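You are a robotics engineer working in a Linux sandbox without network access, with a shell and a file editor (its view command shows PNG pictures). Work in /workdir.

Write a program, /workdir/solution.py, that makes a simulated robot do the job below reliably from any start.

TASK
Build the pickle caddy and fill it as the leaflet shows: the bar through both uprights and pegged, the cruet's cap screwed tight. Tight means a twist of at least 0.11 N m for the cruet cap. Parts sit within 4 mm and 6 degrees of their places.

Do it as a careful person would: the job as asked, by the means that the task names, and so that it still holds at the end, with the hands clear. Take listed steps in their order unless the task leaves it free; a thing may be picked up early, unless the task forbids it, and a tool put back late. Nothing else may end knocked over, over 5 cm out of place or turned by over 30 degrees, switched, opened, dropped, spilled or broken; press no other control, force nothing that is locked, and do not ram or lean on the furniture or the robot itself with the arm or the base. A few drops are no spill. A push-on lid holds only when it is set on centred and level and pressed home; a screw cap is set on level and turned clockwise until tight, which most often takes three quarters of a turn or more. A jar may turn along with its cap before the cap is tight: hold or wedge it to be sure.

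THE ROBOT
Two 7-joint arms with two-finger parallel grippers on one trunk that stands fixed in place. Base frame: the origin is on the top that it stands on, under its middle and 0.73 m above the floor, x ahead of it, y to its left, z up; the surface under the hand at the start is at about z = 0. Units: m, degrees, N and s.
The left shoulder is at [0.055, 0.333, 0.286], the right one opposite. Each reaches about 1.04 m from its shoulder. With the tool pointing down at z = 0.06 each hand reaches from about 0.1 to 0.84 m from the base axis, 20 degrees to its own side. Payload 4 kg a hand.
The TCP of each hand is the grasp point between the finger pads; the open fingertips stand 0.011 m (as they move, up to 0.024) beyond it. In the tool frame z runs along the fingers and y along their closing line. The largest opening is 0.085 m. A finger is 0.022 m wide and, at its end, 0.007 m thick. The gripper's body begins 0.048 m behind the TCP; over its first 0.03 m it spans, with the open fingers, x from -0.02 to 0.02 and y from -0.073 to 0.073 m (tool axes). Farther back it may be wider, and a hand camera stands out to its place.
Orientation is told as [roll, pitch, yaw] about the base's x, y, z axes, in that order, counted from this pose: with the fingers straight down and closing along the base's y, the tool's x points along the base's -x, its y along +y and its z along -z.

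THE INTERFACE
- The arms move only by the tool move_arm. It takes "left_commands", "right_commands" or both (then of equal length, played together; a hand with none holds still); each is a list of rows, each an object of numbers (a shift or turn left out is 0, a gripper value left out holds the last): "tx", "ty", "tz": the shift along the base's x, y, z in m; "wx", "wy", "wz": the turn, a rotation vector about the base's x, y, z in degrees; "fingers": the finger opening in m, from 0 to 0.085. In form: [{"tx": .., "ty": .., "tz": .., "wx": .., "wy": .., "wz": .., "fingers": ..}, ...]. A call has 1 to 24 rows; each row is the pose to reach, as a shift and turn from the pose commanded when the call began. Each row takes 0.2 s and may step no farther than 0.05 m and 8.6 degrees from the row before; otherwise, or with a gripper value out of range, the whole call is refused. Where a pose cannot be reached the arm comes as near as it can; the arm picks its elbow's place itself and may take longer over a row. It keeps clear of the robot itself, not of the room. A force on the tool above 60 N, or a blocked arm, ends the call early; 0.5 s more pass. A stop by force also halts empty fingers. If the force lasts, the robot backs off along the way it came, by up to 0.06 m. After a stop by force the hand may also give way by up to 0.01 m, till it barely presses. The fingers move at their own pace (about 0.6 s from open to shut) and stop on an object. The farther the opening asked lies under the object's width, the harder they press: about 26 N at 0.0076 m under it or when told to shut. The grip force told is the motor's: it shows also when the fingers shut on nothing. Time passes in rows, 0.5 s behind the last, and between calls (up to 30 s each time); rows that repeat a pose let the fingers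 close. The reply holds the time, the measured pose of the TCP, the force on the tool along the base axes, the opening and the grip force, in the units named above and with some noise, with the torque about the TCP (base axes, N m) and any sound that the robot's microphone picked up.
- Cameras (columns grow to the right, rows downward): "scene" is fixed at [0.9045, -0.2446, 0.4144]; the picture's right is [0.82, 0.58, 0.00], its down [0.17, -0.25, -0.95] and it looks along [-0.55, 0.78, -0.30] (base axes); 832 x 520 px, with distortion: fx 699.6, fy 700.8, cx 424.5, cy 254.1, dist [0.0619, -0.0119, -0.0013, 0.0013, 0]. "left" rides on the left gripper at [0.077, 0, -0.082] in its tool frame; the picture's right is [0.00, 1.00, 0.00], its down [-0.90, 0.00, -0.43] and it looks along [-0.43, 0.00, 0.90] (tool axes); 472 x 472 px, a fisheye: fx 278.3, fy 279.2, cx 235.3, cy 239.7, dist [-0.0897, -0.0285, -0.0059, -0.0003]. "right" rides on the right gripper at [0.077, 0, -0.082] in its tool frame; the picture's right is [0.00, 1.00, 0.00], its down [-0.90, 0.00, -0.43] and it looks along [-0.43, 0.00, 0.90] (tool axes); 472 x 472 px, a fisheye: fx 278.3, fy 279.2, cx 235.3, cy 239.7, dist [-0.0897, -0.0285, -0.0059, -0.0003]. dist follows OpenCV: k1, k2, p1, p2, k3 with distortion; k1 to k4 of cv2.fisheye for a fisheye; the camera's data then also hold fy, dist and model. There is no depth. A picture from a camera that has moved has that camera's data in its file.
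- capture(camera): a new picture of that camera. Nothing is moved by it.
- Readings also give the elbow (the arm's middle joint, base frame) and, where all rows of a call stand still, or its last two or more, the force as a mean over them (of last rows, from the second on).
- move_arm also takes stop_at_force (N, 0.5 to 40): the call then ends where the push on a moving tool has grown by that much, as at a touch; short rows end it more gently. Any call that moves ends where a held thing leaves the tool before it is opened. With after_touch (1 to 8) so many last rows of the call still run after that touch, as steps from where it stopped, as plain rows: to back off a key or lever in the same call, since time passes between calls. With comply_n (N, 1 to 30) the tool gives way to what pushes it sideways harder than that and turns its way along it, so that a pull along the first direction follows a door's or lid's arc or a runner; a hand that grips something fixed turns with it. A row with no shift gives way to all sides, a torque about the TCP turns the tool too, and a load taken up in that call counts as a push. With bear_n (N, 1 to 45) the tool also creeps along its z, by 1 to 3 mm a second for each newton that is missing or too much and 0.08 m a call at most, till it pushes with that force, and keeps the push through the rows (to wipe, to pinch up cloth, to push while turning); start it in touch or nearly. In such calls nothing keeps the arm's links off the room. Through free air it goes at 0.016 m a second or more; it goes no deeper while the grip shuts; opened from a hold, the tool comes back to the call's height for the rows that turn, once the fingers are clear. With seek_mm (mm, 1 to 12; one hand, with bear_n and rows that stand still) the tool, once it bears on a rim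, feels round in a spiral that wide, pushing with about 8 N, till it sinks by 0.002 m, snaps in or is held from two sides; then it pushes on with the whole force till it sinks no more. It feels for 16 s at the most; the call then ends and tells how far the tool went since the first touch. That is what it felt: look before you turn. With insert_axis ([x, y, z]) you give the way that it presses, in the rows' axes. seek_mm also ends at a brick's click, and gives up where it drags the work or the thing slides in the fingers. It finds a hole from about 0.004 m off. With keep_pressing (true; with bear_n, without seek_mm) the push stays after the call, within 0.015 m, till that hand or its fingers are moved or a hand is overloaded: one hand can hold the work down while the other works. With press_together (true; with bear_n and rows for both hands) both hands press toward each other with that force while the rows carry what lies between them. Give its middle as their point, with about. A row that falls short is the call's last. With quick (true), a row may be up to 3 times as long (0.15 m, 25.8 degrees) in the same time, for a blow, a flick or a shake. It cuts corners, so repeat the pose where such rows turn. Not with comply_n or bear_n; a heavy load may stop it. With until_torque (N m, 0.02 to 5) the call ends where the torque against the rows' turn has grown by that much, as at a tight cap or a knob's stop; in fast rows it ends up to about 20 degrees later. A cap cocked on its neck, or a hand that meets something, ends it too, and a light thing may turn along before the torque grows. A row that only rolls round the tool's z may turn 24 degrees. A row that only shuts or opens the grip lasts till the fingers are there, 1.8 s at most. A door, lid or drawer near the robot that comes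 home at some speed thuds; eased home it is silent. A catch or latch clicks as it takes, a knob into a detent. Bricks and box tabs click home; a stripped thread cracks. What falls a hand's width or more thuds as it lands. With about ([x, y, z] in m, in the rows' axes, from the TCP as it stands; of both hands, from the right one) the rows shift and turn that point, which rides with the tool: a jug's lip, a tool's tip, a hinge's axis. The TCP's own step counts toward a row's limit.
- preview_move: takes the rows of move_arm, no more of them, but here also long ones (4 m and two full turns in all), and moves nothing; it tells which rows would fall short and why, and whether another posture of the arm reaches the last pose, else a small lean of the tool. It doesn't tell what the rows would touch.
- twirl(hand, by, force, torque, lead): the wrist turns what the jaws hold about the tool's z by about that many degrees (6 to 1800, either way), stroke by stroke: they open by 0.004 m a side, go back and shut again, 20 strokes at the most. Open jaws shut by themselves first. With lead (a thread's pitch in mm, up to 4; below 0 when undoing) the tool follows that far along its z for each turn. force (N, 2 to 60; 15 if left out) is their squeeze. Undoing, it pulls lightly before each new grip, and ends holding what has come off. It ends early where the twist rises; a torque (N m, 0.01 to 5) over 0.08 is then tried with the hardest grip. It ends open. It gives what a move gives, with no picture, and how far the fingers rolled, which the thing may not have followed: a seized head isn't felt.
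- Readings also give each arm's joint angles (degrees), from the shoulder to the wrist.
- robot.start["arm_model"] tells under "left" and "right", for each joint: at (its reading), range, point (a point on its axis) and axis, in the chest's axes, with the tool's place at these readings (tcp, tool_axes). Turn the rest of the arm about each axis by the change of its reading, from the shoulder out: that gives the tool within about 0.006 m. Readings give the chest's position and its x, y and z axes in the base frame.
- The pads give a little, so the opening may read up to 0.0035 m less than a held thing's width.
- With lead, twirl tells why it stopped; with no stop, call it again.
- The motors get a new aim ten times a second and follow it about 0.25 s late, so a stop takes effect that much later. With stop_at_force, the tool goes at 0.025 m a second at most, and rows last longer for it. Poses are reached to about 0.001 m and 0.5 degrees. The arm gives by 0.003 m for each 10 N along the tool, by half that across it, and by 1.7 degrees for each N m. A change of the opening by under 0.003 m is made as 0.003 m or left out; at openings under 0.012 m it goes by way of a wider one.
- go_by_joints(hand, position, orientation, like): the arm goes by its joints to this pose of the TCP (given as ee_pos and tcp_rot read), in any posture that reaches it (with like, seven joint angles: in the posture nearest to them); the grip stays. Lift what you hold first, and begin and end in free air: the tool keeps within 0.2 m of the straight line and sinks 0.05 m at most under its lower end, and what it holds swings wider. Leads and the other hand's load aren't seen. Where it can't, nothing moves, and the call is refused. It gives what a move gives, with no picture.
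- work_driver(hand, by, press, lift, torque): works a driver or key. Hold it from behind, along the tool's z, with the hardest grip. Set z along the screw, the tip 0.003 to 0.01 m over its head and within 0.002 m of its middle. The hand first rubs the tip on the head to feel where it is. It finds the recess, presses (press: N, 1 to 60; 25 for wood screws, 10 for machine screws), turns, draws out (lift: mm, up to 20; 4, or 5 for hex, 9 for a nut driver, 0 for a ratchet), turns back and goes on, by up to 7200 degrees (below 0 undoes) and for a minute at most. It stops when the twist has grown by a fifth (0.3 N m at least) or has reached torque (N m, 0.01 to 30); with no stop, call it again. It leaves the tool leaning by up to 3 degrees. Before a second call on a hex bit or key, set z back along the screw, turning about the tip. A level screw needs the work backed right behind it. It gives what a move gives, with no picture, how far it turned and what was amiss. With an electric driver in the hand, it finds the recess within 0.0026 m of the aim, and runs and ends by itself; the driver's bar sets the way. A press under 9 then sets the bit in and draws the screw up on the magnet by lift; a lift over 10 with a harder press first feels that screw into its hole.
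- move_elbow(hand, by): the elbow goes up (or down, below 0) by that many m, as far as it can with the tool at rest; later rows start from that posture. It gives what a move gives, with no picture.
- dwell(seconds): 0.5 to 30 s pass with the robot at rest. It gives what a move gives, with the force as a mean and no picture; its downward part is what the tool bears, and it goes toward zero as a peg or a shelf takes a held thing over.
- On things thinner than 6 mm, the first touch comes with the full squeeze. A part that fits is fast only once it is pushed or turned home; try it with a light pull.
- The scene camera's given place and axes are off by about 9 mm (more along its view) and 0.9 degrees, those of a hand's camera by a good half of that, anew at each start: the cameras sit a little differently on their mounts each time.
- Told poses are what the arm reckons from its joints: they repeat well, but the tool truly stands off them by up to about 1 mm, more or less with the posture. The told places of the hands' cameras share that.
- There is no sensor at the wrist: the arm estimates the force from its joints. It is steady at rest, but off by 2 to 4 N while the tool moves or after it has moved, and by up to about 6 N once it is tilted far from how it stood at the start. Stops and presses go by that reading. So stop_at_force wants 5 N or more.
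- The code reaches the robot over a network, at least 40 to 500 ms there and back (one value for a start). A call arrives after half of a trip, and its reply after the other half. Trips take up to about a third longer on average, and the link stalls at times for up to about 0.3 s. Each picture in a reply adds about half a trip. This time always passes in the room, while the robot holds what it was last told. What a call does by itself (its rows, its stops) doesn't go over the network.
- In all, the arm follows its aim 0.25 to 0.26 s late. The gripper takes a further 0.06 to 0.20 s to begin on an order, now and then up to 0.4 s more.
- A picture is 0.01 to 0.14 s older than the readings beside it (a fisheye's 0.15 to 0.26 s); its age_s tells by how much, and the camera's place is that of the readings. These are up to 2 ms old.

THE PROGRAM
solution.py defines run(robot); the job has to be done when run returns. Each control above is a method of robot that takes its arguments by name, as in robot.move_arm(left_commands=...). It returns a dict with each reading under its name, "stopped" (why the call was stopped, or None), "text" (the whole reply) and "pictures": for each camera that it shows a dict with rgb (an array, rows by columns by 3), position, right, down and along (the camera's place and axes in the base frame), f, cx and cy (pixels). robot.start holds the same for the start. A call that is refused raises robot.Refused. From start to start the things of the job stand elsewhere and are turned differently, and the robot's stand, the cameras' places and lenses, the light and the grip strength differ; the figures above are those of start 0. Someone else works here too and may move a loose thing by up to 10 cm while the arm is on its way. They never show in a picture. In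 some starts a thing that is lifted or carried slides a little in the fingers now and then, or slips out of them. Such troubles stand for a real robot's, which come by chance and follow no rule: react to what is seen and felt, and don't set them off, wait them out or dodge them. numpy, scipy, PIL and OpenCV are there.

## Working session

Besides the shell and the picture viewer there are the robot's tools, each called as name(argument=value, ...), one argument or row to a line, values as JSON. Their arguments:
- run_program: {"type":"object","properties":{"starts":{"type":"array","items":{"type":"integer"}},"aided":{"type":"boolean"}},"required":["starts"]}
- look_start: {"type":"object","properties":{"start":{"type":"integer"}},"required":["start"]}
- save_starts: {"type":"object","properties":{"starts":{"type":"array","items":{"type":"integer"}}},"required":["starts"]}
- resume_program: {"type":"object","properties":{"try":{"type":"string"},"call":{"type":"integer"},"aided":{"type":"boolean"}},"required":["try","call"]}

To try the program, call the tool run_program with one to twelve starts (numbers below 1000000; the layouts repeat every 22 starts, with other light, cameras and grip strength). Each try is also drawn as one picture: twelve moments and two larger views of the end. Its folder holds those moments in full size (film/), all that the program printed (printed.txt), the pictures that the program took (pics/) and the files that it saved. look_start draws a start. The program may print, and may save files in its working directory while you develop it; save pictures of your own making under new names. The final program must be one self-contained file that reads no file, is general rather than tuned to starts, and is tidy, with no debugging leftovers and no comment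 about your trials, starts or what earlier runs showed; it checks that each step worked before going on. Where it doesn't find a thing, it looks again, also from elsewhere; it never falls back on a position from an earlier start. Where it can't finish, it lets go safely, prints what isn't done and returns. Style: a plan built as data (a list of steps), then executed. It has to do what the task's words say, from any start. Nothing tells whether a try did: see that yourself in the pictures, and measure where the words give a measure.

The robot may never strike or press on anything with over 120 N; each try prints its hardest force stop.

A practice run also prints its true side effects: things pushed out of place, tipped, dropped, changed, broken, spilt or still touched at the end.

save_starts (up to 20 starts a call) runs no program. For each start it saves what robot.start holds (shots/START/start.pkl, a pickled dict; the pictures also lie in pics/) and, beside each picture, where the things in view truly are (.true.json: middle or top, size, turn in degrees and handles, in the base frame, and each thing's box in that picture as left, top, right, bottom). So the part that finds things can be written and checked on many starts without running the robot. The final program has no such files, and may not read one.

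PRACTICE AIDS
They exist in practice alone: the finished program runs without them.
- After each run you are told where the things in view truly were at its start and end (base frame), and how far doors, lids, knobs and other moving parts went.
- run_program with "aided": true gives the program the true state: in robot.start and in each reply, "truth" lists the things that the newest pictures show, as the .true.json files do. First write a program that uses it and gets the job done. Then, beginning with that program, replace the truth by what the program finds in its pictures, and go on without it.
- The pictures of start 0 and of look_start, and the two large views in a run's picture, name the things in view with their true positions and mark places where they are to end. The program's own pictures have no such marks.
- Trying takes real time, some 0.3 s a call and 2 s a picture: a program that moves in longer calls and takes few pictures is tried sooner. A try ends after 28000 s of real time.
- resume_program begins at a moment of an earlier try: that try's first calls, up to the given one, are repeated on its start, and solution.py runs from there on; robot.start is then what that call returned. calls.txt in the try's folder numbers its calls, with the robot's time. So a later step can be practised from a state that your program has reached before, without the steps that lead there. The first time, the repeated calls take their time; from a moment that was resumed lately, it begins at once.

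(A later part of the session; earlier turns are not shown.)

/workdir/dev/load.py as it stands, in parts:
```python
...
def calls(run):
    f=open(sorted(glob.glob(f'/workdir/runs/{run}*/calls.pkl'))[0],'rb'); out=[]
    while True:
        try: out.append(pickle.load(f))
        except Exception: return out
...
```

```bash
cd /workdir; cat src/50_arm.py; cat dev/trace.py; cat dev/pegdrop2.py; cat seg.sh; cat dev/t33.py
```

```text
# ---------------------------------------------------------------- moving an arm

POINTING_DOWN = np.diag([-1.0, 1.0, -1.0])
SHUT, WIDE_OPEN = 1 * MM, 85 * MM


def tool_axes(yaw, lean=(0, 0, 0)):
    return turn(lean) @ turn(yaw * Z) @ POINTING_DOWN


def backed(tool, distance):
    return shifted(tool, -distance * tool[:3, 2])


def mirrored(pose):
    mirror = np.diag([1, -1, 1, 1])
    return mirror @ pose @ mirror


def gap_between(a, b):
    """The distance and the angle between two poses."""
    return norm(b[:3, 3] - a[:3, 3]), norm(turn_vector(b[:3, :3] @ a[:3, :3].T))


def line(start, end, step=45 * MM, angle=8 * DEG):
    """Poses along the straight way from start (left out) to end."""
    distance, rotation = gap_between(start, end)
    count = max(1, int(np.ceil(max(distance / step, rotation / angle))))
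    shift, spin = end[:3, 3] - start[:3, 3], turn_vector(end[:3, :3] @ start[:3, :3].T)
    return [frame(start[:3, 3] + shift * k / count, turn(spin * k / count) @ start[:3, :3])
            for k in range(1, count + 1)]


def rows_through(poses, step=45 * MM, angle=8 * DEG):
    """Evenly paced poses along a chain of poses, the first left out; they halt at its sharp corners."""
    rows, passed = [poses[0]], []
    for pose in (pose for a, b in zip(poses, poses[1:]) for pose in line(a, b, step / 6, angle / 6)):
        distance, rotation = gap_between(rows[-1], pose)
        chord = unit(pose[:3, 3] - rows[-1][:3, 3])
        cut = max((norm(np.cross(chord, other[:3, 3] - rows[-1][:3, 3])) for other in passed), default=0)
        if distance > step or rotation > angle or cut > 3 * MM:
            rows.append(passed[-1])
            passed = []
        passed.append(pose)
    rows.append(poses[-1])
    paced = []
    for before, row, after in zip(rows, rows[1:], rows[2:]):
        arriving, leaving = row[:3, 3] - before[:3, 3], after[:3, 3] - row[:3, 3]
        sharp = norm(arriving) > 15 * MM and angle_between(arriving, leaving) > 40 * DEG
        paced += [row, row] if sharp else [row]
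    return paced + line(rows[-2], rows[-1], 0.4 * step)


class Arm:
    """The readings and the moves of one arm. The right one is told as seen in a mirror, where it is a left one."""

    def __init__(self, robot, side):
        self.robot, self.side = robot, side
        self.signs = np.ones(6) if side == "left" else np.array([1, -1, 1, -1, 1, -1])
        self.note(robot.start)

    def note(self, reply):
        def read(name):
            return np.array(reply[f"{self.side}_{name}"], float)

        shift, spin = np.split(self.signs, 2)
        rotation = Rotation.from_euler("xyz", spin * read("tcp_rot"), degrees=True).as_matrix()
        self.pose = frame(shift * read("ee_pos"), rotation @ POINTING_DOWN)
        self.force, self.torque = shift * read("wrist_force"), spin * read("torque")
        self.opening, self.stopped = float(read("opening")), reply["stopped"]

    def _commands(self, poses, opening):
        rows = []
        for pose in poses:
            step = np.r_[pose[:3, 3] - self.pose[:3, 3], turn_vector(pose[:3, :3] @ self.pose[:3, :3].T) / DEG]
            rows.append(dict(zip(("tx", "ty", "tz", "wx", "wy", "wz"), map(float, self.signs * step))))
            if opening is not None:
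                rows[-1]["fingers"] = float(np.clip(opening, 0, WIDE_OPEN))
        return {f"{self.side}_commands": rows}

    def play(self, poses, opening=None, **options):
        """Plays the poses as rows; tells whether all of them ran."""
        while poses:
            rows, poses = poses[:24], poses[24:]
            self.note(self.robot.move_arm(**self._commands(rows, opening), **options))
            if self.stopped:
                return False
            if poses:
                poses = line(self.pose, poses[0]) + poses[1:]
        return True

    def move(self, pose, step=45 * MM, opening=None, **options):
        return self.play(line(self.pose, pose, step), opening, **options)

    def set_opening(self, opening):
        self.play([self.pose], opening)

    def take_posture(self, pose, joints):
        """Goes to the pose by the joints, in the posture nearest to these angles."""
        angles = Rotation.from_matrix(pose[:3, :3] @ POINTING_DOWN).as_euler("xyz", degrees=True)
        position, orientation = np.split(self.signs * np.r_[pose[:3, 3], angles], 2)
        self.note(self.robot.go_by_joints(hand=self.side, position=position.tolist(), orientation=orientation.tolist(),
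                                          like=joints))

    def raise_elbow(self):
        self.note(self.robot.move_elbow(hand=self.side, by=0.1))

    def rest(self, seconds=0.5):
        self.note(self.robot.dwell(seconds=seconds))


# ---- dev only: tracing
import pickle as _pk, time as _tm, traceback as _tb, os as _os
_TN={'caddy base':'base','white pickle crock':'white crock','blue pickle crock':'blue crock','soy cruet':'cruet','chilli shaker':'shaker','caddy upright':'upright','locking peg':'peg','carrying bar':'bar','white crock lid':'white lid','blue crock lid':'blue lid','cruet cap':'cap'}
def _r(v,k=1000,n=1): return '('+' '.join('%.*f'%(n,x*k) for x in v)+')'
class Rec:
    def __init__(s,robot):
        s.r=robot; s.start=robot.start; s.Refused=robot.Refused; s.f=open('log.txt','a'); s.p=open('calls.pkl','ab'); s.n=0; s.truth=[]; s.t=robot.start['t']; s.w=None; s.o=open('states.pkl','ab')
        _pk.dump(('start',{},robot.start),s.p)
    def say(s,*a): print(*a,file=s.f,flush=True)
    def __getattr__(s,name):
        def call(**kw):
            s.n+=1
            try: r=getattr(s.r,name)(**kw)
            except s.Refused as e:
                s.say('#%d'%s.n,name,'REFUSED',e); _pk.dump((name,kw,str(e)),s.p); raise
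            _pk.dump((name,kw,r),s.p); s.p.flush()
            if name=='capture':
                s.truth=r.get('truth') or []
                _pk.dump((s.n,_state(s.w)),s.o); s.o.flush()
            opt=' '.join('%s=%s'%(k[:6],np.round(v,3).tolist()) for k,v in kw.items() if not k.endswith('commands') and not isinstance(v,str) and k!='insert_axis')
            rows=kw.get('left_commands') or kw.get('right_commands') or []
            extra=[l for l in r['text'].split('\n') if l.strip() and not l.startswith(('left_','right_','t:','chest','left joints','right joints'))]
            if 'left_ee_pos' in r:
                s.t=r['t']; h='right' if 'right_commands' in kw else 'left'; extra=[l for l in extra if not l.startswith('stops so')]
                s.say('  #%d'%s.n,name[:4]+' R'*(h=='right'),len(rows),opt,'t%.0f'%r['t'],_r(r[h+'_ee_pos']),_r(r[h+'_tcp_rot'],1),'F'+_r(r[h+'_wrist_force'],1),'T'+_r(r[h+'_torque'],1,2),'op%.1f'%(r[h+'_opening']*1000),_r(r[h+'_joint angles'],1,0),extra or '')
            else: s.say('  #%d'%s.n,name[:4])
            return r
        return call
    def vs(s,t):
        if t.pose is None: return t.name+' none'
        out='%s %s T%.1f'%(t.name,_r(t.centre),tilt_of(t.pose)/DEG)
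        c=[x for x in s.truth if _TN.get(x['name'])==t.name.rstrip(' 12')]
        if c:
            x=min(c,key=lambda x:norm(t.centre-x['centre']))
            out+=' err%s trueT%d'%(_r(t.centre-x['centre']),x['tilt'])
            if not t.solid.round: out+=' yawerr%.1f'%(wrap(2*(heading(t.pose[:3,0])-x['yaw']*DEG))/2/DEG)
        return out
def _state(w):
    return dict(things={k:(t.name,t.pose) for k,t in w.things.items()},seats=w.seats,mount=w.mount.offset,taken_from=w.taken_from,load=w.load and w.load.name,grip=w.grip and tuple(w.grip.__dict__.values()),in_hand=w.in_hand)
def _restore(w,st):
    w.helper.arm.note(w.robot.start)
    for k,(n,p) in st['things'].items():
        so,pa=PARTS[n] if n in PARTS else ({'table':TABLE,'column':COLUMN,'board':BOARD,'leaflet':LEAFLET_STAND}.get(n) or RACKS[PARTS[k[8:]][0]],'black')
        w.things[k]=Thing(n,so,pa,np.array(p))
    w.seats={k:np.array(v) for k,v in st['seats'].items()}; w.mount.offset=np.array(st['mount'])
    w.taken_from=st.get('taken_from'); w.as_taken=st['in_hand'] and np.array(st['in_hand'])
    w.load=st['load'] and w.things[st['load']]; w.grip=st['grip'] and Grip(*st['grip']); w.in_hand=None if st['in_hand'] is None else np.array(st['in_hand'])
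_SC=[]
_fit=fit
def fit(*a,**k):
    r=_fit(*a,**k); _SC.append(r); return r
def _wrap(name,after=None,before=None):
    meth=hasattr(Worker,name); f=getattr(Worker,name) if meth else globals()[name]
    def g(w,*a,**k):
        R=w.robot; t0=_tm.process_time(); n0=len(_SC)
        if before: R.say(name.upper(),before(w,R,*a))
        r=f(w,*a,**k)
        if after: R.say(name.upper(),after(w,R,r,*a),'sc'+_r(_SC[n0:][-6:],100,0),'cpu%.0f'%(_tm.process_time()-t0))
        return r
    if meth: setattr(Worker,name,g)
    else: globals()[name]=g
_wrap('survey',lambda w,R,r:'\n    '.join(R.vs(t) for t in w.things.values() if t.name in PARTS or t.name in('table','leaflet','board')))
_wrap('locate',lambda w,R,r,t,v:'%.2f '%r+R.vs(t))
_wrap('take',lambda w,R,r,t,h,v:R.vs(t),lambda w,R,t,h,v:'%s cost%.1f grip%s tilt%.0f roll%.0f>%.0f'%(t.name,h.cost,np.round(h.grip.point).tolist(),180-tilt_of(h.take)/DEG,polar(h.take)[3]/DEG,polar(h.leave)[3]/DEG))
_wrap('see_base',lambda w,R,r,v:R.vs(w.base))
_wrap('see_load',lambda w,R,r,v:'%s slide%.1f '%(r,w.slide*1000)+R.vs(w.load)+' inhand'+_r(w.in_hand[:3,3])+_r(w.in_hand[:3,2],57.3))
_wrap('see_bar',lambda w,R,r,v,l:R.vs(w.things['bar'])+' seat'+_r(w.seats['bar'][:3,3]))
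_wrap('find_resting_bar',lambda w,R,r:R.vs(w.things['bar'])+' seat'+_r(w.seats['bar'][:3,3]))
_wrap('insert',lambda w,R,r,s:'height %.1f'%((w.load.pose[2,3]-s.seat(w)[2,3])*1000))
_wrap('is_seated',lambda w,R,r,s,v:str(r)+' '+R.vs(w.things[s.part]))
_wrap('find_base',None,lambda w,R:'')
_wrap('turn_cap',lambda w,R,r,s,a,*b:'twist %.3f angle %.0f '%(r,a/DEG)+str([(x['yaw'],x['centre'][2],x['tilt']) for x in R.truth if x['name'] in('cruet cap','soy cruet')]))
_wrap('enter_window',lambda w,R,r,d,f:'%s tip %.1f'%(r,tip_place(w,d)*1000))
_wrap('slide_bar',lambda w,R,r,d,f:'tip %.1f '%(tip_place(w,d)*1000)+R.vs(w.load))
_wrap('get_help',lambda w,R,r,t,*a:str(r)+' '+R.vs(t))
_wrap('drag',lambda w,R,r,t:str(r)+' '+R.vs(t),lambda w,R,t:R.vs(t))
_wrap('set_right',None,lambda w,R,t,v,*a:t.name)
_wrap('recover',None,lambda w,R:'')
_wrap('find_strays',None,lambda w,R:str(w.strays))
_carry_out=carry_out
def carry_out(w,step,*a):
    R=w.robot; R.say('==== STEP',step.part,'call',R.n,'t%.0f'%R.t); _pk.dump((('step',step.part,R.n),_state(w)),R.o); R.o.flush()
    ok=_carry_out(w,step,*a); R.say('==== DONE' if ok else '==== FAILED',step.part,'t%.0f'%R.t); return ok
_init=Worker.__init__
def _init2(w,robot): _init(w,robot); robot.w=w
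Worker.__init__=_init2
_Tinit=Trouble.__init__
_ROBOT=[]
def _Tinit2(e,m): _Tinit(e,m); _ROBOT and _ROBOT[0].say('!!!! TROUBLE',m)
Trouble.__init__=_Tinit2
_run=run
def _main(robot): _run(robot)
def run(robot):
    robot=Rec(robot); _ROBOT.append(robot)
    try: _main(robot)
    except Exception: robot.say(_tb.format_exc()); print(_tb.format_exc()[-600:])
    if robot.w: _pk.dump((('step','end',robot.n),_state(robot.w)),robot.o); robot.o.flush()


# ---- dev only: let the pegs fall near the caddy, to practise the recovery
_RNG=[]; _DROPPED=set()
_carry_to=Hand.carry_to
def _carry_drop(self,tool):
    R=_ROBOT[0]
    if not _RNG: _RNG.append(np.random.default_rng(int(np.asarray(R.start['pictures']['left']['rgb']).sum())))
    rng=_RNG[0]; name=self.load.name
    if self.arm.side!='left' or name in _DROPPED or not name.startswith(('peg','upright')): return _carry_to(self,tool)
    _DROPPED.add(name); play=self.arm.play; n=[0]
    if name.startswith('upright') and rng.uniform()>0.25: return _carry_to(self,tool)
    def dropping(poses,opening=None,**o):
        n[0]+=1
        if n[0]<2: return play(poses,opening,**o)
        self.arm.play=play; k=min(int(rng.integers(4,11)),len(poses)-2); k0=0
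        if k0: play(poses[:k0])
        rows=line(self.arm.pose,poses[k0])+poses[k0+1:k+1]; rows+=rows[-1:]
        cmd=self.arm._commands(rows,None)
        for r in cmd['left_commands'][-2:]: r['fingers']=min(0.085,(self.grip.width+6)*MM)
        self.arm.note(R.move_arm(**cmd)); R.say('DROP',name,'row',k,'of',len(poses),_r(self.arm.pose[:3,3]))
        self.arm.set_opening(max(0,self.grip.width-8)*MM); return False
    self.arm.play=dropping
    try: return _carry_to(self,tool)
    finally: self.arm.play=play
Hand.carry_to=_carry_drop
_co=carry_out
def carry_out(w,step):
    if _co(w,step,4 if step.part.startswith('peg') else 8): return True
    print('GAVE UP',step.part); w.withdraw()
    return step.part=='peg 1'
def review(w): return []
#!/bin/bash
# seg.sh RUN FROMCALL TOCALL
f=/workdir/runs/$1/log.txt
sed -n "/  #$2 /,/  #$3 /p" $f | grep -v "dwel\|capt" | sed -E 's/ \(-?[0-9]+( -?[0-9]+){6}\)//; s/-0\.0+([ )])/0\1/g; s/([ (])0\.0+([ )])/\10\2/g' | cut -c1-${W:-200}
import re,sys,glob,numpy as np
for d in sorted(glob.glob('/workdir/runs/%s*'%sys.argv[1])):
    rel=[];tw=[]
    try: L=open(d+'/log.txt').read().split('\n')
    except Exception: continue
    for l in L:
        m=re.match(r'TURN_CAP twist (\S+) angle (\d+) \[(.*)\]',l)
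        if m:
            ts=sorted(eval('['+m.group(3)+']'),key=lambda t:t[1])
            if len(ts)==2: rel.append(ts[0][0]-ts[1][0]); tw.append(float(m.group(1)))
    if not rel: continue
    import pickle
    f=open(d+'/calls.pkl','rb'); last=None
    while True:
        try: n,k,r=pickle.load(f)
        except Exception: break
        if n=='capture' and not isinstance(r,str):
            T={x['name']:x for x in r.get('truth') or []}
            if 'soy cruet' in T and 'cruet cap' in T: last=T['soy cruet']['yaw']-T['cruet cap']['yaw']
    u=np.degrees(np.unwrap(np.radians(rel+[last]))); u-=u[0]
    print(d[-7:],' '.join('%.0f'%x for x in u[7:]),'| twists',tw[7:])
```

```bash
cd /workdir; export OMP_NUM_THREADS=1 OPENBLAS_NUM_THREADS=1; grep -n "TURN_CAP" runs/040_start109/log.txt | tail -20; python3 dev/t33.py 040_start109
```

```text
399:TURN_CAP twist 0.010 angle 90 [(-134.0, 0.055, 0), (3.0, 0.1, 0)] sc(85) cpu0
411:TURN_CAP twist 0.020 angle 90 [(-137.0, 0.055, 0), (-86.0, 0.099, 0)] sc(86) cpu0
422:TURN_CAP twist 0.010 angle 90 [(-137.0, 0.055, 0), (-176.0, 0.099, 0)] sc(86) cpu0
433:TURN_CAP twist 0.020 angle 90 [(-138.0, 0.055, 0), (94.0, 0.098, 0)] sc(85) cpu0
445:TURN_CAP twist 0.050 angle 90 [(-138.0, 0.055, 0), (4.0, 0.097, 0)] sc(85) cpu0
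457:TURN_CAP twist -0.010 angle 90 [(-140.0, 0.055, 0), (-87.0, 0.096, 0)] sc(84) cpu0
468:TURN_CAP twist 0.040 angle 90 [(-140.0, 0.055, 0), (-177.0, 0.096, 0)] sc(85) cpu0
479:TURN_CAP twist 0.030 angle 90 [(-141.0, 0.055, 0), (93.0, 0.095, 0)] sc(86) cpu0
492:TURN_CAP twist 0.040 angle 45 [(-149.0, 0.055, 0), (3.0, 0.094, 0)] sc(83) cpu0
505:TURN_CAP twist 0.100 angle 45 [(176.0, 0.055, 0), (-43.0, 0.094, 0)] sc(85) cpu0
517:TURN_CAP twist -0.030 angle 45 [(142.0, 0.055, 0), (-80.0, 0.094, 0)] sc(84) cpu0
529:TURN_CAP twist 0.080 angle 45 [(99.0, 0.055, 0), (-123.0, 0.094, 0)] sc(85) cpu0
541:TURN_CAP twist 0.040 angle 45 [(54.0, 0.055, 0), (-168.0, 0.094, 0)] sc(84) cpu0
554:TURN_CAP twist 0.050 angle 45 [(12.0, 0.055, 0), (150.0, 0.094, 0)] sc(85) cpu0
566:TURN_CAP twist 0.020 angle 45 [(-35.0, 0.055, 0), (103.0, 0.094, 0)] sc(85) cpu0
578:TURN_CAP twist 0.010 angle 45 [(-76.0, 0.055, 0), (62.0, 0.094, 0)] sc(85) cpu0
tart109 623 705 716 719 719 719 719 719 719 720 | twists [0.03, 0.04, 0.1, -0.03, 0.08, 0.04, 0.05, 0.02, 0.01]
```

```bash
cd /workdir; cat dev/t45.py; export OMP_NUM_THREADS=1 OPENBLAS_NUM_THREADS=1; python3 dev/t33.py 040; python3 dev/t33.py 038
```

```text
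import pickle,sys,glob,numpy as np
from scipy.spatial.transform import Rotation
A=[]
for d in sorted(glob.glob('/workdir/runs/%s*'%sys.argv[1])):
    f=open(d+'/calls.pkl','rb'); L=[]
    while True:
        try: name,k,r=pickle.load(f)
        except Exception: break
        if name=='move_arm' and not isinstance(r,str): L.append((k,{x:r[x] for x in r if x.startswith('left_')}))
    def tz(r): return Rotation.from_euler('xyz',r['left_tcp_rot'],degrees=True).as_matrix()[:,2]@r['left_torque']
    free=[];tight=[]
    for i,(k,r) in enumerate(L):
        if k.get('bear_n') in(9,13) and len(k['left_commands'])>4:
            j=i+1
            while L[j][1]['left_opening']<0.036: j+=1
            (free if k['bear_n']==9 else tight).append((tz(r),tz(L[j][1]),tz(L[i-1][1]),r['left_torque'][2],tz(L[j-1][1])))
    free,tight=np.array(free),np.array(tight)
    print(d[-2:],'free',np.round(free[:7,0],2),'tight',np.round(tight[:,0],2),'released',np.round(tight[:,1],2))
    m=free[:7,0].mean()
    A.append([(tight[:,0]-m).mean(),(tight[:,0]-m).std(),(tight[:,0]-tight[:,1]).mean(),(tight[:,0]-tight[:,1]).std(),(free[:,0]-free[:,1]).mean(),(free[:,0]-free[:,1]).std(),free[:7,0].std(),(tight[:,0]-tight[:,4]).mean(),(tight[:,0]-tight[:,4]).std()])
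print(np.round(A,2))
tart100 627 713 720 720 720 | twists [0.11, 0.13, 0.13, 0.25]
tart102 616 700 720 719 720 719 | twists [0.02, 0.1, 0.14, 0.2, 0.15]
tart105 625 707 720 720 720 720 | twists [0.07, 0.17, 0.15, 0.11, 0.32]
tart106 624 705 720 720 720 720 720 720 | twists [0.1, 0.07, 0.12, 0.1, 0.16, 0.16, 0.18]
tart109 623 705 716 719 719 719 719 719 719 720 | twists [0.03, 0.04, 0.1, -0.03, 0.08, 0.04, 0.05, 0.02, 0.01]
tart110 620 704 720 721 720 720 721 721 720 721 | twists [0.09, 0.15, 0.04, 0.01, 0.1, -0.09, 0.12, 0.12, 0.07]
tart111 618 703 720 720 720 720 721 720 | twists [-0.01, 0.07, 0.21, 0.06, 0.11, 0.15, 0.15]
tart113 624 707 721 720 720 720 | twists [0.07, 0.13, 0.23, 0.04, 0.13]
tart115 624 708 708 720 720 720 | twists [0.08, 0.04, 0.21, 0.16, 0.2]
tart116 610 697 720 720 720 | twists [0.05, 0.15, 0.17, 0.15]
tart117 621 707 719 720 720 720 | twists [0.1, 0.03, 0.18, 0.23, 0.31]
tart119 619 704 720 719 720 720 720 719 720 719 | twists [0.08, 0.06, 0.25, 0.11, 0.11, 0.12, 0.04, 0.05, 0.28]
start87 622 705 715 720 720 720 720 720 720 720 | twists [0.02, 0.19, 0.03, 0.01, 0.01, 0.01, 0.01, 0.03, 0.03]
start88 619 705 720 720 720 720 720 720 720 720 | twists [0.08, 0.02, 0.12, 0.08, 0.09, 0.15, 0.17, 0.07, 0.11]
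start89 626 702 716 719 719 719 719 719 719 720 | twists [0.08, 0.07, 0.02, 0.1, 0.12, 0.12, 0.16, 0.17, 0.14]
start90 621 706 714 719 719 719 719 719 720 720 | twists [0.04, 0.01, 0.08, 0.13, 0.05, 0.07, 0.09, 0.01, -0.01]
start91 617 702 720 720 720 720 721 720 720 720 | twists [0.09, 0.13, 0.12, 0.09, 0.08, 0.18, 0.11, 0.08, 0.18]
start92 622 703 720 720 720 721 | twists [0.02, 0.15, 0.2, 0.07, 0.16]
start93 620 704 715 720 720 721 720 721 | twists [0.07, 0.0, 0.11, 0.13, 0.12, 0.17, 0.13]
start94 623 704 720 720 720 719 | twists [0.09, 0.14, 0.19, 0.09, 0.13]
start95 623 705 719 720 719 720 | twists [0.04, 0.25, 0.1, 0.16, 0.18]
start96 627 706 721 720 721 720 720 720 720 721 | twists [0.05, 0.16, 0.11, 0.1, 0.08, 0.09, 0.2, 0.11, 0.17]
start97 619 703 720 720 720 720 720 720 720 | twists [0.06, 0.08, 0.04, 0.14, 0.09, 0.11, 0.18, 0.17]
start98 613 698 711 720 720 720 719 720 720 720 | twists [0.04, 0.1, 0.05, 0.05, 0.05, 0.04, 0.11, 0.24, 0.05]
```

```bash
cd /workdir; W=230 ./seg.sh 040_start109 $(grep -n "TURN_CAP" runs/040_start109/log.txt | sed -n 8p | cut -d: -f1 | xargs -I{} sh -c 'sed -n "{},\$p" runs/040_start109/log.txt | grep -m1 -o "#[0-9]*" | tr -d "#"') 999 | head -100
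```

```text
  #351 move 12  t559 (356.1 515.8 108.4) (0.1 -0.4 -19.8) F(-2.0 0.7 -0.6) T(-0.17 -0.32 -0.02) op40.8 
SEE_BASE base (392.0 551.8 24.0) T0.0 err(1.0 0.8 0) trueT0 yawerr0.1 sc(83) cpu0
  #354 move 1  t561 (355.4 515.7 107.6) (0 0.3 -20.0) F(-1.0 -0.5 -0.7) T(0.08 -0.10 0) op40.8 
  #355 move 1  t563 (356.3 515.1 107.5) (-0.1 0.1 -19.9) F(-0.9 -0.1 -1.0) T(0.01 -0.04 -0.07) op31.5 
  #356 move 2  t564 (345.8 514.7 108.6) (3.0 -8.8 -20.0) F(0.7 -3.3 12.8) T(0.02 -0.18 0.18) op31.5 
  #357 move 8 bear_n=13 t566 (344.8 514.7 108.6) (8.2 -3.8 -64.8) F(-1.6 -2.3 12.5) T(-0.16 -0.16 0.06) op32.0 
  #358 move 1  t567 (344.5 514.5 108.7) (8.4 -3.6 -65.0) F(-0.7 -1.0 4.5) T(0.02 -0.32 0.02) op32.0 
  #359 move 1  t568 (344.4 514.9 108.9) (8.4 -3.7 -65.0) F(-0.1 -1.1 -0.3) T(0.02 -0.41 0.02) op32.0 
  #360 move 2  t568 (356.1 515.0 108.6) (0.1 0.2 -65.0) F(-1.5 -0.4 -0.9) T(0.09 -0.33 0.10) op32.0 
  #361 move 1  t570 (356.6 515.5 109.7) (0.1 0.2 -65.0) F(-2.3 -0.8 -0.2) T(0.16 -0.32 0.11) op40.8 
TURN_CAP twist 0.040 angle 45 [(-149.0, 0.055, 0), (3.0, 0.094, 0)] sc(83) cpu0
  #362 move 6  t572 (356.1 515.3 107.5) (0.3 0 -20.1) F(-1.4 0.7 0) T(-0.01 -0.15 -0.08) op40.8 
SEE_BASE base (391.9 552.1 24.0) T0.0 err(0.9 1.1 0) trueT0 yawerr0.1 sc(85) cpu0
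  #365 move 1  t574 (356.0 516.1 107.4) (-0.2 0.2 -20.0) F(-1.1 -0.6 -0.5) T(0.14 -0.24 -0.05) op40.8 
  #366 move 1  t575 (355.8 515.7 107.4) (-0.2 0.2 -20.0) F(-0.9 -0.9 -0.4) T(0.16 -0.20 -0.03) op31.5 
  #367 move 2  t576 (343.6 516.1 108.5) (4.0 -12.1 -20.4) F(5.1 -2.8 13.5) T(-0.12 -0.47 -0.04) op32.0 
  #368 move 8 bear_n=13 t579 (340.5 516.3 108.3) (11.4 -5.3 -65.0) F(-1.3 -1.6 12.6) T(-0.28 -0.27 0.11) op31.2 
  #369 move 1  t579 (340.6 516.1 108.4) (11.5 -5.0 -65.1) F(-1.1 -0.3 4.8) T(-0.09 -0.32 0.02) op31.2 
  #370 move 1  t580 (340.5 516.1 108.5) (11.5 -5.0 -65.2) F(0.1 0.4 2.5) T(-0.11 -0.35 0.01) op31.2 
  #371 move 2  t582 (356.7 515.9 109.4) (0.7 0.1 -64.6) F(-0.9 -0.8 -1.0) T(0.11 -0.19 0) op31.2 
  #372 move 1  t583 (356.8 515.9 110.7) (0.7 0.1 -64.6) F(-1.2 -1.4 0.4) T(0.21 -0.21 -0.03) op41.3 
TURN_CAP twist 0.100 angle 45 [(176.0, 0.055, 0), (-43.0, 0.094, 0)] sc(85) cpu0
  #373 move 6  t585 (356.3 516.4 107.3) (0 0.0 -20.0) F(-1.5 -1.1 -0.1) T(0.19 -0.22 0.01) op41.3 
SEE_BASE base (392.0 552.3 24.0) T0.0 err(1.0 1.3 0) trueT0 yawerr0.0 sc(84) cpu0
  #376 move 1  t587 (356.1 516.3 107.2) (-0.1 0 -20.2) F(-1.4 -1.1 0) T(0.20 -0.19 0.01) op41.3 
  #377 move 1  t588 (356.1 516.3 107.3) (0 0.0 -20.2) F(-1.5 -1.3 0) T(0.24 -0.21 -0.03) op32.0 
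  #378 move 2  t590 (342.5 516.3 107.9) (3.9 -12.2 -20.4) F(3.5 -2.9 13.3) T(-0.23 -0.47 0.10) op32.0 
  #379 move 8 bear_n=13 t592 (339.9 515.5 107.9) (11.6 -5.3 -65.4) F(-1.4 -2.7 13.2) T(-0.09 -0.37 -0.03) op32.0 
  #380 move 1  t593 (339.7 515.6 108.1) (11.6 -5.1 -65.4) F(-0.3 -0.8 1.4) T(-0.06 -0.42 0) op32.0 
  #381 move 2  t594 (355.4 516.3 107.7) (0.5 0.1 -65.0) F(-1.3 -0.9 0) T(0.13 -0.21 -0.11) op32.0 
  #382 move 1  t595 (355.8 516.4 108.1) (0.6 0.1 -65.0) F(-1.9 -1.0 0.2) T(0.10 -0.36 -0.13) op40.8 
TURN_CAP twist -0.030 angle 45 [(142.0, 0.055, 0), (-80.0, 0.094, 0)] sc(84) cpu0
  #383 move 6  t597 (356.2 515.9 108.0) (-0.1 0.2 -19.9) F(-1.3 -0.6 0) T(0.07 -0.23 -0.06) op40.8 
SEE_BASE base (391.6 552.1 24.0) T0.0 err(0.6 1.1 0) trueT0 yawerr0 sc(85) cpu0
  #386 move 1  t599 (356.3 516.1 108.0) (-0.1 0.2 -20.0) F(-1.3 -0.6 -0.1) T(0.06 -0.23 -0.05) op40.8 
  #387 move 1  t601 (356.1 516.1 107.1) (0.1 0 -20.1) F(-1.8 -0.4 -0.3) T(0.06 -0.23 -0.03) op31.2 
  #388 move 2  t602 (342.8 515.8 108.4) (4.2 -12.0 -20.7) F(3.5 -4.7 13.9) T(0.08 -0.45 0.13) op31.2 
  #389 move 8 bear_n=13 t604 (339.6 515.7 108.5) (11.3 -5.5 -65.1) F(-2.4 -4.0 13.2) T(-0.23 -0.30 0.13) op31.5 
  #390 move 1  t605 (339.5 515.7 108.6) (11.4 -5.3 -65.3) F(-1.0 -2.3 2.1) T(-0.08 -0.44 0.05) op31.5 
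  #391 move 2  t606 (356.4 516.2 108.8) (0.5 0.1 -64.9) F(-1.0 0 -1.8) T(0.08 -0.25 0.04) op31.5 
  #392 move 1  t607 (356.5 516.2 108.5) (0.6 0.1 -64.9) F(-1.7 -0.1 -0.6) T(0.15 -0.34 0) op41.3 
TURN_CAP twist 0.080 angle 45 [(99.0, 0.055, 0), (-123.0, 0.094, 0)] sc(85) cpu0
  #393 move 6  t608 (355.5 516.4 107.2) (-0.1 0.3 -20.2) F(-1.0 -0.6 -0.5) T(0.13 -0.06 0.15) op41.3 
SEE_BASE base (391.5 552.4 24.0) T0.0 err(0.5 0.4 0) trueT0 yawerr-0.1 sc(84) cpu0
  #396 move 1  t611 (355.8 516.6 107.2) (0.1 -0.5 -19.8) F(-0.5 0.2 -1.5) T(0.03 -0.01 0.11) op41.3 
  #397 move 1  t612 (355.7 516.6 107.3) (0.1 -0.5 -19.8) F(-0.6 0.1 -1.4) T(0.07 0.01 0.12) op32.0 
  #398 move 2  t613 (342.3 516.3 108.1) (4.2 -12.6 -20.4) F(5.2 -3.7 14.4) T(-0.01 -0.30 -0.01) op32.0 
  #399 move 8 bear_n=13 t616 (339.0 516.0 108.4) (11.7 -5.3 -65.0) F(-1.8 -4.2 15.0) T(-0.11 -0.18 0.11) op32.0 
  #400 move 1  t616 (338.8 516.1 108.7) (11.8 -5.0 -65.0) F(0.2 -1.7 0.2) T(0.02 -0.30 0.07) op32.0 
  #401 move 2  t617 (356.1 516.2 109.4) (0.9 0.1 -65.0) F(0 -0.4 -1.7) T(0.10 -0.01 -0.06) op32.0 
  #402 move 1  t618 (356.3 516.3 109.6) (1.0 0.1 -64.5) F(-0.8 -0.6 0.2) T(0.04 -0.25 -0.05) op40.8 
TURN_CAP twist 0.040 angle 45 [(54.0, 0.055, 0), (-168.0, 0.094, 0)] sc(84) cpu0
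  #403 move 6  t620 (355.4 516.4 107.3) (0.3 0.1 -20.1) F(-1.7 -0.9 0.3) T(0.25 -0.27 0.10) op40.8 
SEE_BASE base (391.7 552.5 24.0) T0.0 err(0.7 0.5 0) trueT0 yawerr-0.1 sc(85) cpu0
  #406 move 1  t622 (355.4 516.8 108.6) (-0.4 0 -19.8) F(-1.7 0 -0.2) T(0.10 -0.29 0.04) op40.8 
  #407 move 1  t624 (355.4 516.7 108.6) (-0.4 0 -19.8) F(-1.8 -0.3 0) T(0.13 -0.30 0) op31.2 
  #408 move 2  t625 (341.8 516.1 109.0) (3.8 -12.1 -20.5) F(3.3 -3.3 13.2) T(-0.01 -0.50 -0.11) op31.2 
  #409 move 8 bear_n=13 t627 (338.9 516.9 109.5) (11.5 -5.5 -65.4) F(-1.3 -3.0 11.5) T(0.09 -0.14 0.07) op31.5 
  #410 move 1  t628 (339.0 516.6 109.6) (11.5 -5.2 -65.5) F(-1.2 -1.3 4.2) T(0.24 -0.16 0) op31.5 
  #411 move 1  t629 (338.7 516.8 109.7) (11.6 -5.3 -65.5) F(0.5 -1.6 1.8) T(0.22 -0.36 0.02) op31.5 
  #412 move 2  t630 (355.2 515.8 109.7) (0.4 0.1 -64.9) F(-1.5 -1.7 -1.7) T(0.28 -0.23 0.06) op31.5 
  #413 move 1  t631 (355.8 517.2 110.3) (0.6 0 -64.9) F(-2.1 -0.7 -0.8) T(0.02 -0.33 -0.03) op41.3 
TURN_CAP twist 0.050 angle 45 [(12.0, 0.055, 0), (150.0, 0.094, 0)] sc(85) cpu0
  #414 move 6  t633 (355.4 515.7 108.1) (-0.1 0 -20.0) F(-0.8 -1.7 0.2) T(0.13 -0.13 -0.05) op41.3 
SEE_BASE base (391.3 552.5 24.0) T0.0 err(0.3 0.5 0) trueT0 yawerr-0.2 sc(85) cpu0
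  #417 move 1  t635 (355.0 517.0 106.9) (-0.1 0 -20.1) F(-0.8 -0.5 -0.2) T(0.06 -0.17 -0.04) op41.3 
  #418 move 1  t636 (355.3 516.8 107.3) (-0.1 0 -20.0) F(-0.2 -0.7 0.3) T(0.03 -0.07 -0.09) op32.0 
  #419 move 2  t637 (342.6 516.8 108.2) (4.0 -12.1 -20.6) F(3.0 -4.1 14.2) T(-0.09 -0.40 0.06) op32.0 
  #420 move 8 bear_n=13 t640 (339.9 516.7 108.3) (11.4 -5.3 -65.4) F(-1.6 -4.0 15.3) T(-0.10 -0.02 -0.02) op32.0 
  #421 move 1  t640 (339.5 516.6 108.6) (11.6 -5.1 -65.5) F(0.8 -1.9 2.1) T(0.12 -0.26 -0.04) op32.0 
  #422 move 2  t641 (356.1 517.2 108.5) (0.3 0.1 -64.8) F(-0.9 0.1 -2.3) T(0.07 -0.26 0.05) op32.0 
  #423 move 1  t642 (356.2 517.2 108.3) (0.4 0.1 -64.8) F(-1.0 0.3 -1.0) T(0 -0.27 0.05) op40.8 
TURN_CAP twist 0.020 angle 45 [(-35.0, 0.055, 0), (103.0, 0.094, 0)] sc(85) cpu0
  #424 move 6  t644 (355.3 516.1 108.2) (0.2 0.1 -20.1) F(-2.4 -0.7 -0.9) T(0.17 -0.34 0.01) op40.8 
SEE_BASE base (391.1 552.8 24.0) T0.0 err(1.1 0.8 0) trueT0 yawerr-0.2 sc(85) cpu0
  #427 move 1  t646 (354.7 516.9 107.2) (-0.1 -0.3 -20.2) F(-1.3 -0.8 -0.6) T(0.10 -0.31 -0.10) op40.8 
  #428 move 1  t648 (354.6 516.8 107.4) (-0.1 -0.3 -20.2) F(-1.2 -1.0 -0.5) T(0.15 -0.29 -0.11) op31.5 
  #429 move 2  t649 (341.8 516.7 108.2) (3.9 -12.1 -20.6) F(4.6 -4.3 13.8) T(-0.05 -0.34 0.08) op31.5 
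  #430 move 8 bear_n=13 t651 (338.9 516.7 108.4) (11.6 -5.3 -65.5) F(-1.2 -3.8 13.7) T(0.15 -0.11 0.02) op31.5 
  #431 move 1  t652 (338.6 517.0 108.6) (11.7 -5.1 -65.6) F(1.2 -1.9 2.1) T(0.25 -0.30 0.01) op31.5 
  #432 move 2  t653 (355.8 516.8 108.9) (0.5 0 -64.9) F(-1.7 -1.1 -2.4) T(0.10 -0.38 -0.01) op31.5 
  #433 move 1  t654 (355.8 517.1 108.9) (0.5 0 -64.9) F(-1.7 -1.4 -0.3) T(0.15 -0.30 -0.07) op41.5 
TURN_CAP twist 0.010 angle 45 [(-76.0, 0.055, 0), (62.0, 0.094, 0)] sc(85) cpu0
  #434 move 4  t655 (354.8 517.2 159.5) (0.5 0 -64.9) F(-1.7 -0.5 -2.4) T(0.13 -0.32 -0.11) op41.5 
SEE_BASE base (390.6 552.4 24.0) T0.0 err(0.6 0.4 0) trueT0 yawerr-0.3 sc(88) cpu0
IS_SEATED True cap (354.4 516.6 94.0) T0.0 err(-0.6 0.6 0) trueT0 sc(83) cpu0
==== DONE cap t656
==== STEP shaker call 436 t656
FIND_STRAYS set()
  #437 move 16  t661 (498.8 861.1 162.5) (15.8 8.1 -49.3) F(-1.8 -0.9 0.5) T(0.07 -0.24 -0.13) op41.5 
  #440 move 6  t664 (525.4 861.3 162.5) (-7.1 16.6 -90.6) F(-0.8 -0.1 -0.5) T(-0.02 0.05 0.07) op41.5 
LOCATE 0.75 shaker (513.1 894.1 52.0) T0.0 err(1.1 0.1 0) trueT0 sc(75 23 19 19 22 68) cpu1
TAKE shaker cost1.4 grip[0, 0, 66] tilt10 roll-6>-1
  #443 move 5  t668 (507.0 884.7 138.4) (0.2 10.3 -123.7) F(-1.5 -0.5 -1.5) T(0.24 -0.17 -0.03) op52.5 
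  #446 move 2  t670 (506.3 888.2 128.3) (-0.1 9.8 -139.1) F(-2.2 -1.0 -0.5) T(0.14 -0.45 -0.02) op52.5 
  #447 move 8 stop_a=8 t672 (510.9 892.6 89.0) (0 10.2 -139.2) F(-2.4 -0.5 0.2) T(0.11 -0.33 -0.12) op52.5 
  #448 move 1  t674 (510.9 892.6 89.9) (0 10.2 -139.2) F(-2.7 -0.5 2.9) T(0.08 -0.38 -0.08) op34.0 
TAKE shaker (512.8 894.1 52.0) T0.0 err(0.8 0.1 0) trueT0 sc(68 67) cpu0
  #449 move 5  t676 (511.3 891.8 112.6) (0 10.2 -139.2) F(-1.1 -0.6 -0.5) T(0.15 -0.10 -0.05) op34.0 
  #450 move 20  t682 (353.0 587.6 135.4) (0.1 9.9 -138.6) F(-2.0 -0.9 -1.0) T(0.18 -0.27 -0.13) op34.0 
```

```bash
cd /workdir; export OMP_NUM_THREADS=1 OPENBLAS_NUM_THREADS=1; cat > dev/t49.py <<'EOF'
import pickle,sys,glob,numpy as np
from scipy.spatial.transform import Rotation
rows=[]
for pre in sys.argv[1:]:
  for d in sorted(glob.glob('/workdir/runs/%s*'%pre)):
    try: f=open(d+'/calls.pkl','rb')
    except Exception: continue
    L=[]
    while True:
        try: name,k,r=pickle.load(f)
        except Exception: break
        if name=='move_arm' and not isinstance(r,str): L.append((k,{x:r[x] for x in r if x.startswith('left_')}))
    def tz(r): return Rotation.from_euler('xyz',r['left_tcp_rot'],degrees=True).as_matrix()[:,2]@r['left_torque']
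    free=[];tight=[]
    for i,(k,r) in enumerate(L):
        if k.get('bear_n') in(9,13) and len(k.get('left_commands',[]))>4:
            (free if k['bear_n']==9 else tight).append((tz(r),r['left_wrist_force'][2],r['left_grip_force'],np.hypot(*r['left_wrist_force'][:2])))
    if len(free)<8 or len(tight)<2: continue
    free,tight=np.array(free),np.array(tight)
    s=int(d.split('start')[1])
    rows.append((s%22,s,free[:7,0].mean(),free[7,0],tight[0,0],tight[1:,0].mean(),len(tight)-1,tight[1:,1].mean(),tight[1:,2].mean(),tight[1:,3].mean()))
rows.sort()
for r in rows: print('L%2d s%3d free %.2f 8th %.2f w9 %.2f w12 %.2f (n%d) Fz %.1f grip %.1f Fxy %.1f'%r)
A=np.array(rows); print(A.mean(0).round(3),A.std(0).round(3))
EOF
python3 dev/t49.py 030 031 038 040
```

```text
L 0 s 88 free -0.04 8th 0.01 w9 -0.04 w12 0.05 (n7) Fz 13.2 grip 31.9 Fxy 2.5
L 0 s110 free -0.14 8th -0.05 w9 0.06 w12 0.02 (n7) Fz 12.8 grip 29.9 Fxy 1.6
L 1 s 89 free 0.12 8th 0.06 w9 0.29 w12 0.21 (n7) Fz 12.1 grip 43.7 Fxy 4.1
L 1 s111 free 0.08 8th 0.12 w9 0.07 w12 0.18 (n5) Fz 12.8 grip 19.5 Fxy 3.9
L 2 s 90 free 0.00 8th -0.02 w9 0.16 w12 0.07 (n7) Fz 13.8 grip 43.2 Fxy 3.5
L 3 s 91 free 0.15 8th 0.18 w9 0.19 w12 0.31 (n7) Fz 11.3 grip 20.8 Fxy 2.7
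L 3 s113 free 0.05 8th 0.17 w9 0.09 w12 0.12 (n3) Fz 13.2 grip 28.4 Fxy 2.0
L 4 s 92 free 0.06 8th 0.08 w9 0.29 w12 0.30 (n3) Fz 13.4 grip 27.0 Fxy 2.7
L 5 s 93 free -0.18 8th -0.17 w9 -0.06 w12 -0.13 (n5) Fz 12.4 grip 38.2 Fxy 1.8
L 5 s115 free 0.11 8th 0.16 w9 0.18 w12 0.29 (n3) Fz 12.8 grip 41.8 Fxy 2.6
L 6 s 94 free 0.03 8th 0.12 w9 0.26 w12 0.25 (n3) Fz 12.5 grip 32.1 Fxy 1.9
L 6 s116 free 0.16 8th 0.23 w9 0.16 w12 0.34 (n2) Fz 12.8 grip 33.5 Fxy 3.0
L 7 s 95 free 0.18 8th 0.28 w9 0.24 w12 0.30 (n3) Fz 11.6 grip 21.0 Fxy 5.5
L 7 s117 free 0.03 8th 0.08 w9 0.03 w12 0.25 (n3) Fz 12.3 grip 23.9 Fxy 3.7
L 8 s 96 free 0.03 8th 0.05 w9 0.20 w12 0.16 (n7) Fz 13.1 grip 41.3 Fxy 4.5
L 9 s 97 free -0.09 8th 0.02 w9 -0.05 w12 0.09 (n6) Fz 12.3 grip 37.3 Fxy 2.0
L 9 s119 free 0.02 8th 0.14 w9 0.03 w12 0.21 (n7) Fz 13.1 grip 37.0 Fxy 3.3
L10 s 98 free -0.10 8th 0.03 w9 -0.02 w12 -0.05 (n7) Fz 12.9 grip 38.2 Fxy 3.7
L12 s100 free 0.18 8th 0.33 w9 0.31 w12 0.29 (n2) Fz 11.8 grip 21.0 Fxy 4.5
L14 s102 free -0.07 8th -0.16 w9 -0.00 w12 0.09 (n3) Fz 12.3 grip 23.3 Fxy 3.4
L17 s105 free 0.01 8th -0.06 w9 -0.07 w12 0.22 (n3) Fz 12.5 grip 31.1 Fxy 2.0
L18 s106 free 0.11 8th 0.02 w9 0.21 w12 0.23 (n5) Fz 12.1 grip 42.0 Fxy 3.6
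L21 s 87 free 0.13 8th 0.13 w9 0.33 w12 0.08 (n7) Fz 12.9 grip 40.1 Fxy 3.6
L21 s109 free 0.04 8th 0.04 w9 0.08 w12 0.07 (n7) Fz 13.5 grip 43.0 Fxy 3.7
[7.87500e+00 1.01375e+02 3.50000e-02 7.40000e-02 1.22000e-01 1.65000e-01
 4.95800e+00 1.26510e+01 3.28830e+01 3.16700e+00] [ 6.234 10.082  0.098  0.119  0.125  0.121  1.947  0.602  8.044  0.974]
```

```bash
cd /workdir; grep -l "until_torque" dev/* src_0*/* 2>/dev/null; grep -l "until_" runs/*/log.txt 2>/dev/null | head -20; ls dev
```

```text
dev/e4.py
dev/e6.py
dev/wedge.py
runs/008_start8/log.txt
runs/010_start8/log.txt
runs/037_start86/log.txt
_res.py
a1.py
a2.py
calls.py
dragtest.py
drop.py
e1.py
e2.py
e3.py
e4.py
e5.py
e6.py
e7.py
e8.py
ehead.py
load.py
look459.py
m1.py
m2.py
m3.py
m4.py
mini.py
mkcap.py
mkloads.py
mkres.py
mkwedge.py
pegdrop.py
pegdrop2.py
pegstrip.py
prev.py
rec.py
show.py
sl.py
slides.py
stats.py
sub.py
t1.py
t10.py
t11.py
t12.py
t13.py
t14.py
t15.py
t16.py
t17.py
t18.py
t19.py
t2.py
t20.py
t21.py
t22.py
t23.py
t3.py
t30.py
t31.py
t32.py
t33.py
t34.py
t35.py
t36.py
t37.py
t38.py
t39.py
t4.py
t40.py
t41.py
t42.py
t43.py
t44.py
t45.py
t46.py
t47.py
t48.py
t49.py
t5.py
t5h.py
t7.py
t8.py
t9.py
tl.py
trace.py
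v.py
v1.py
wedge.py
x1.py
```

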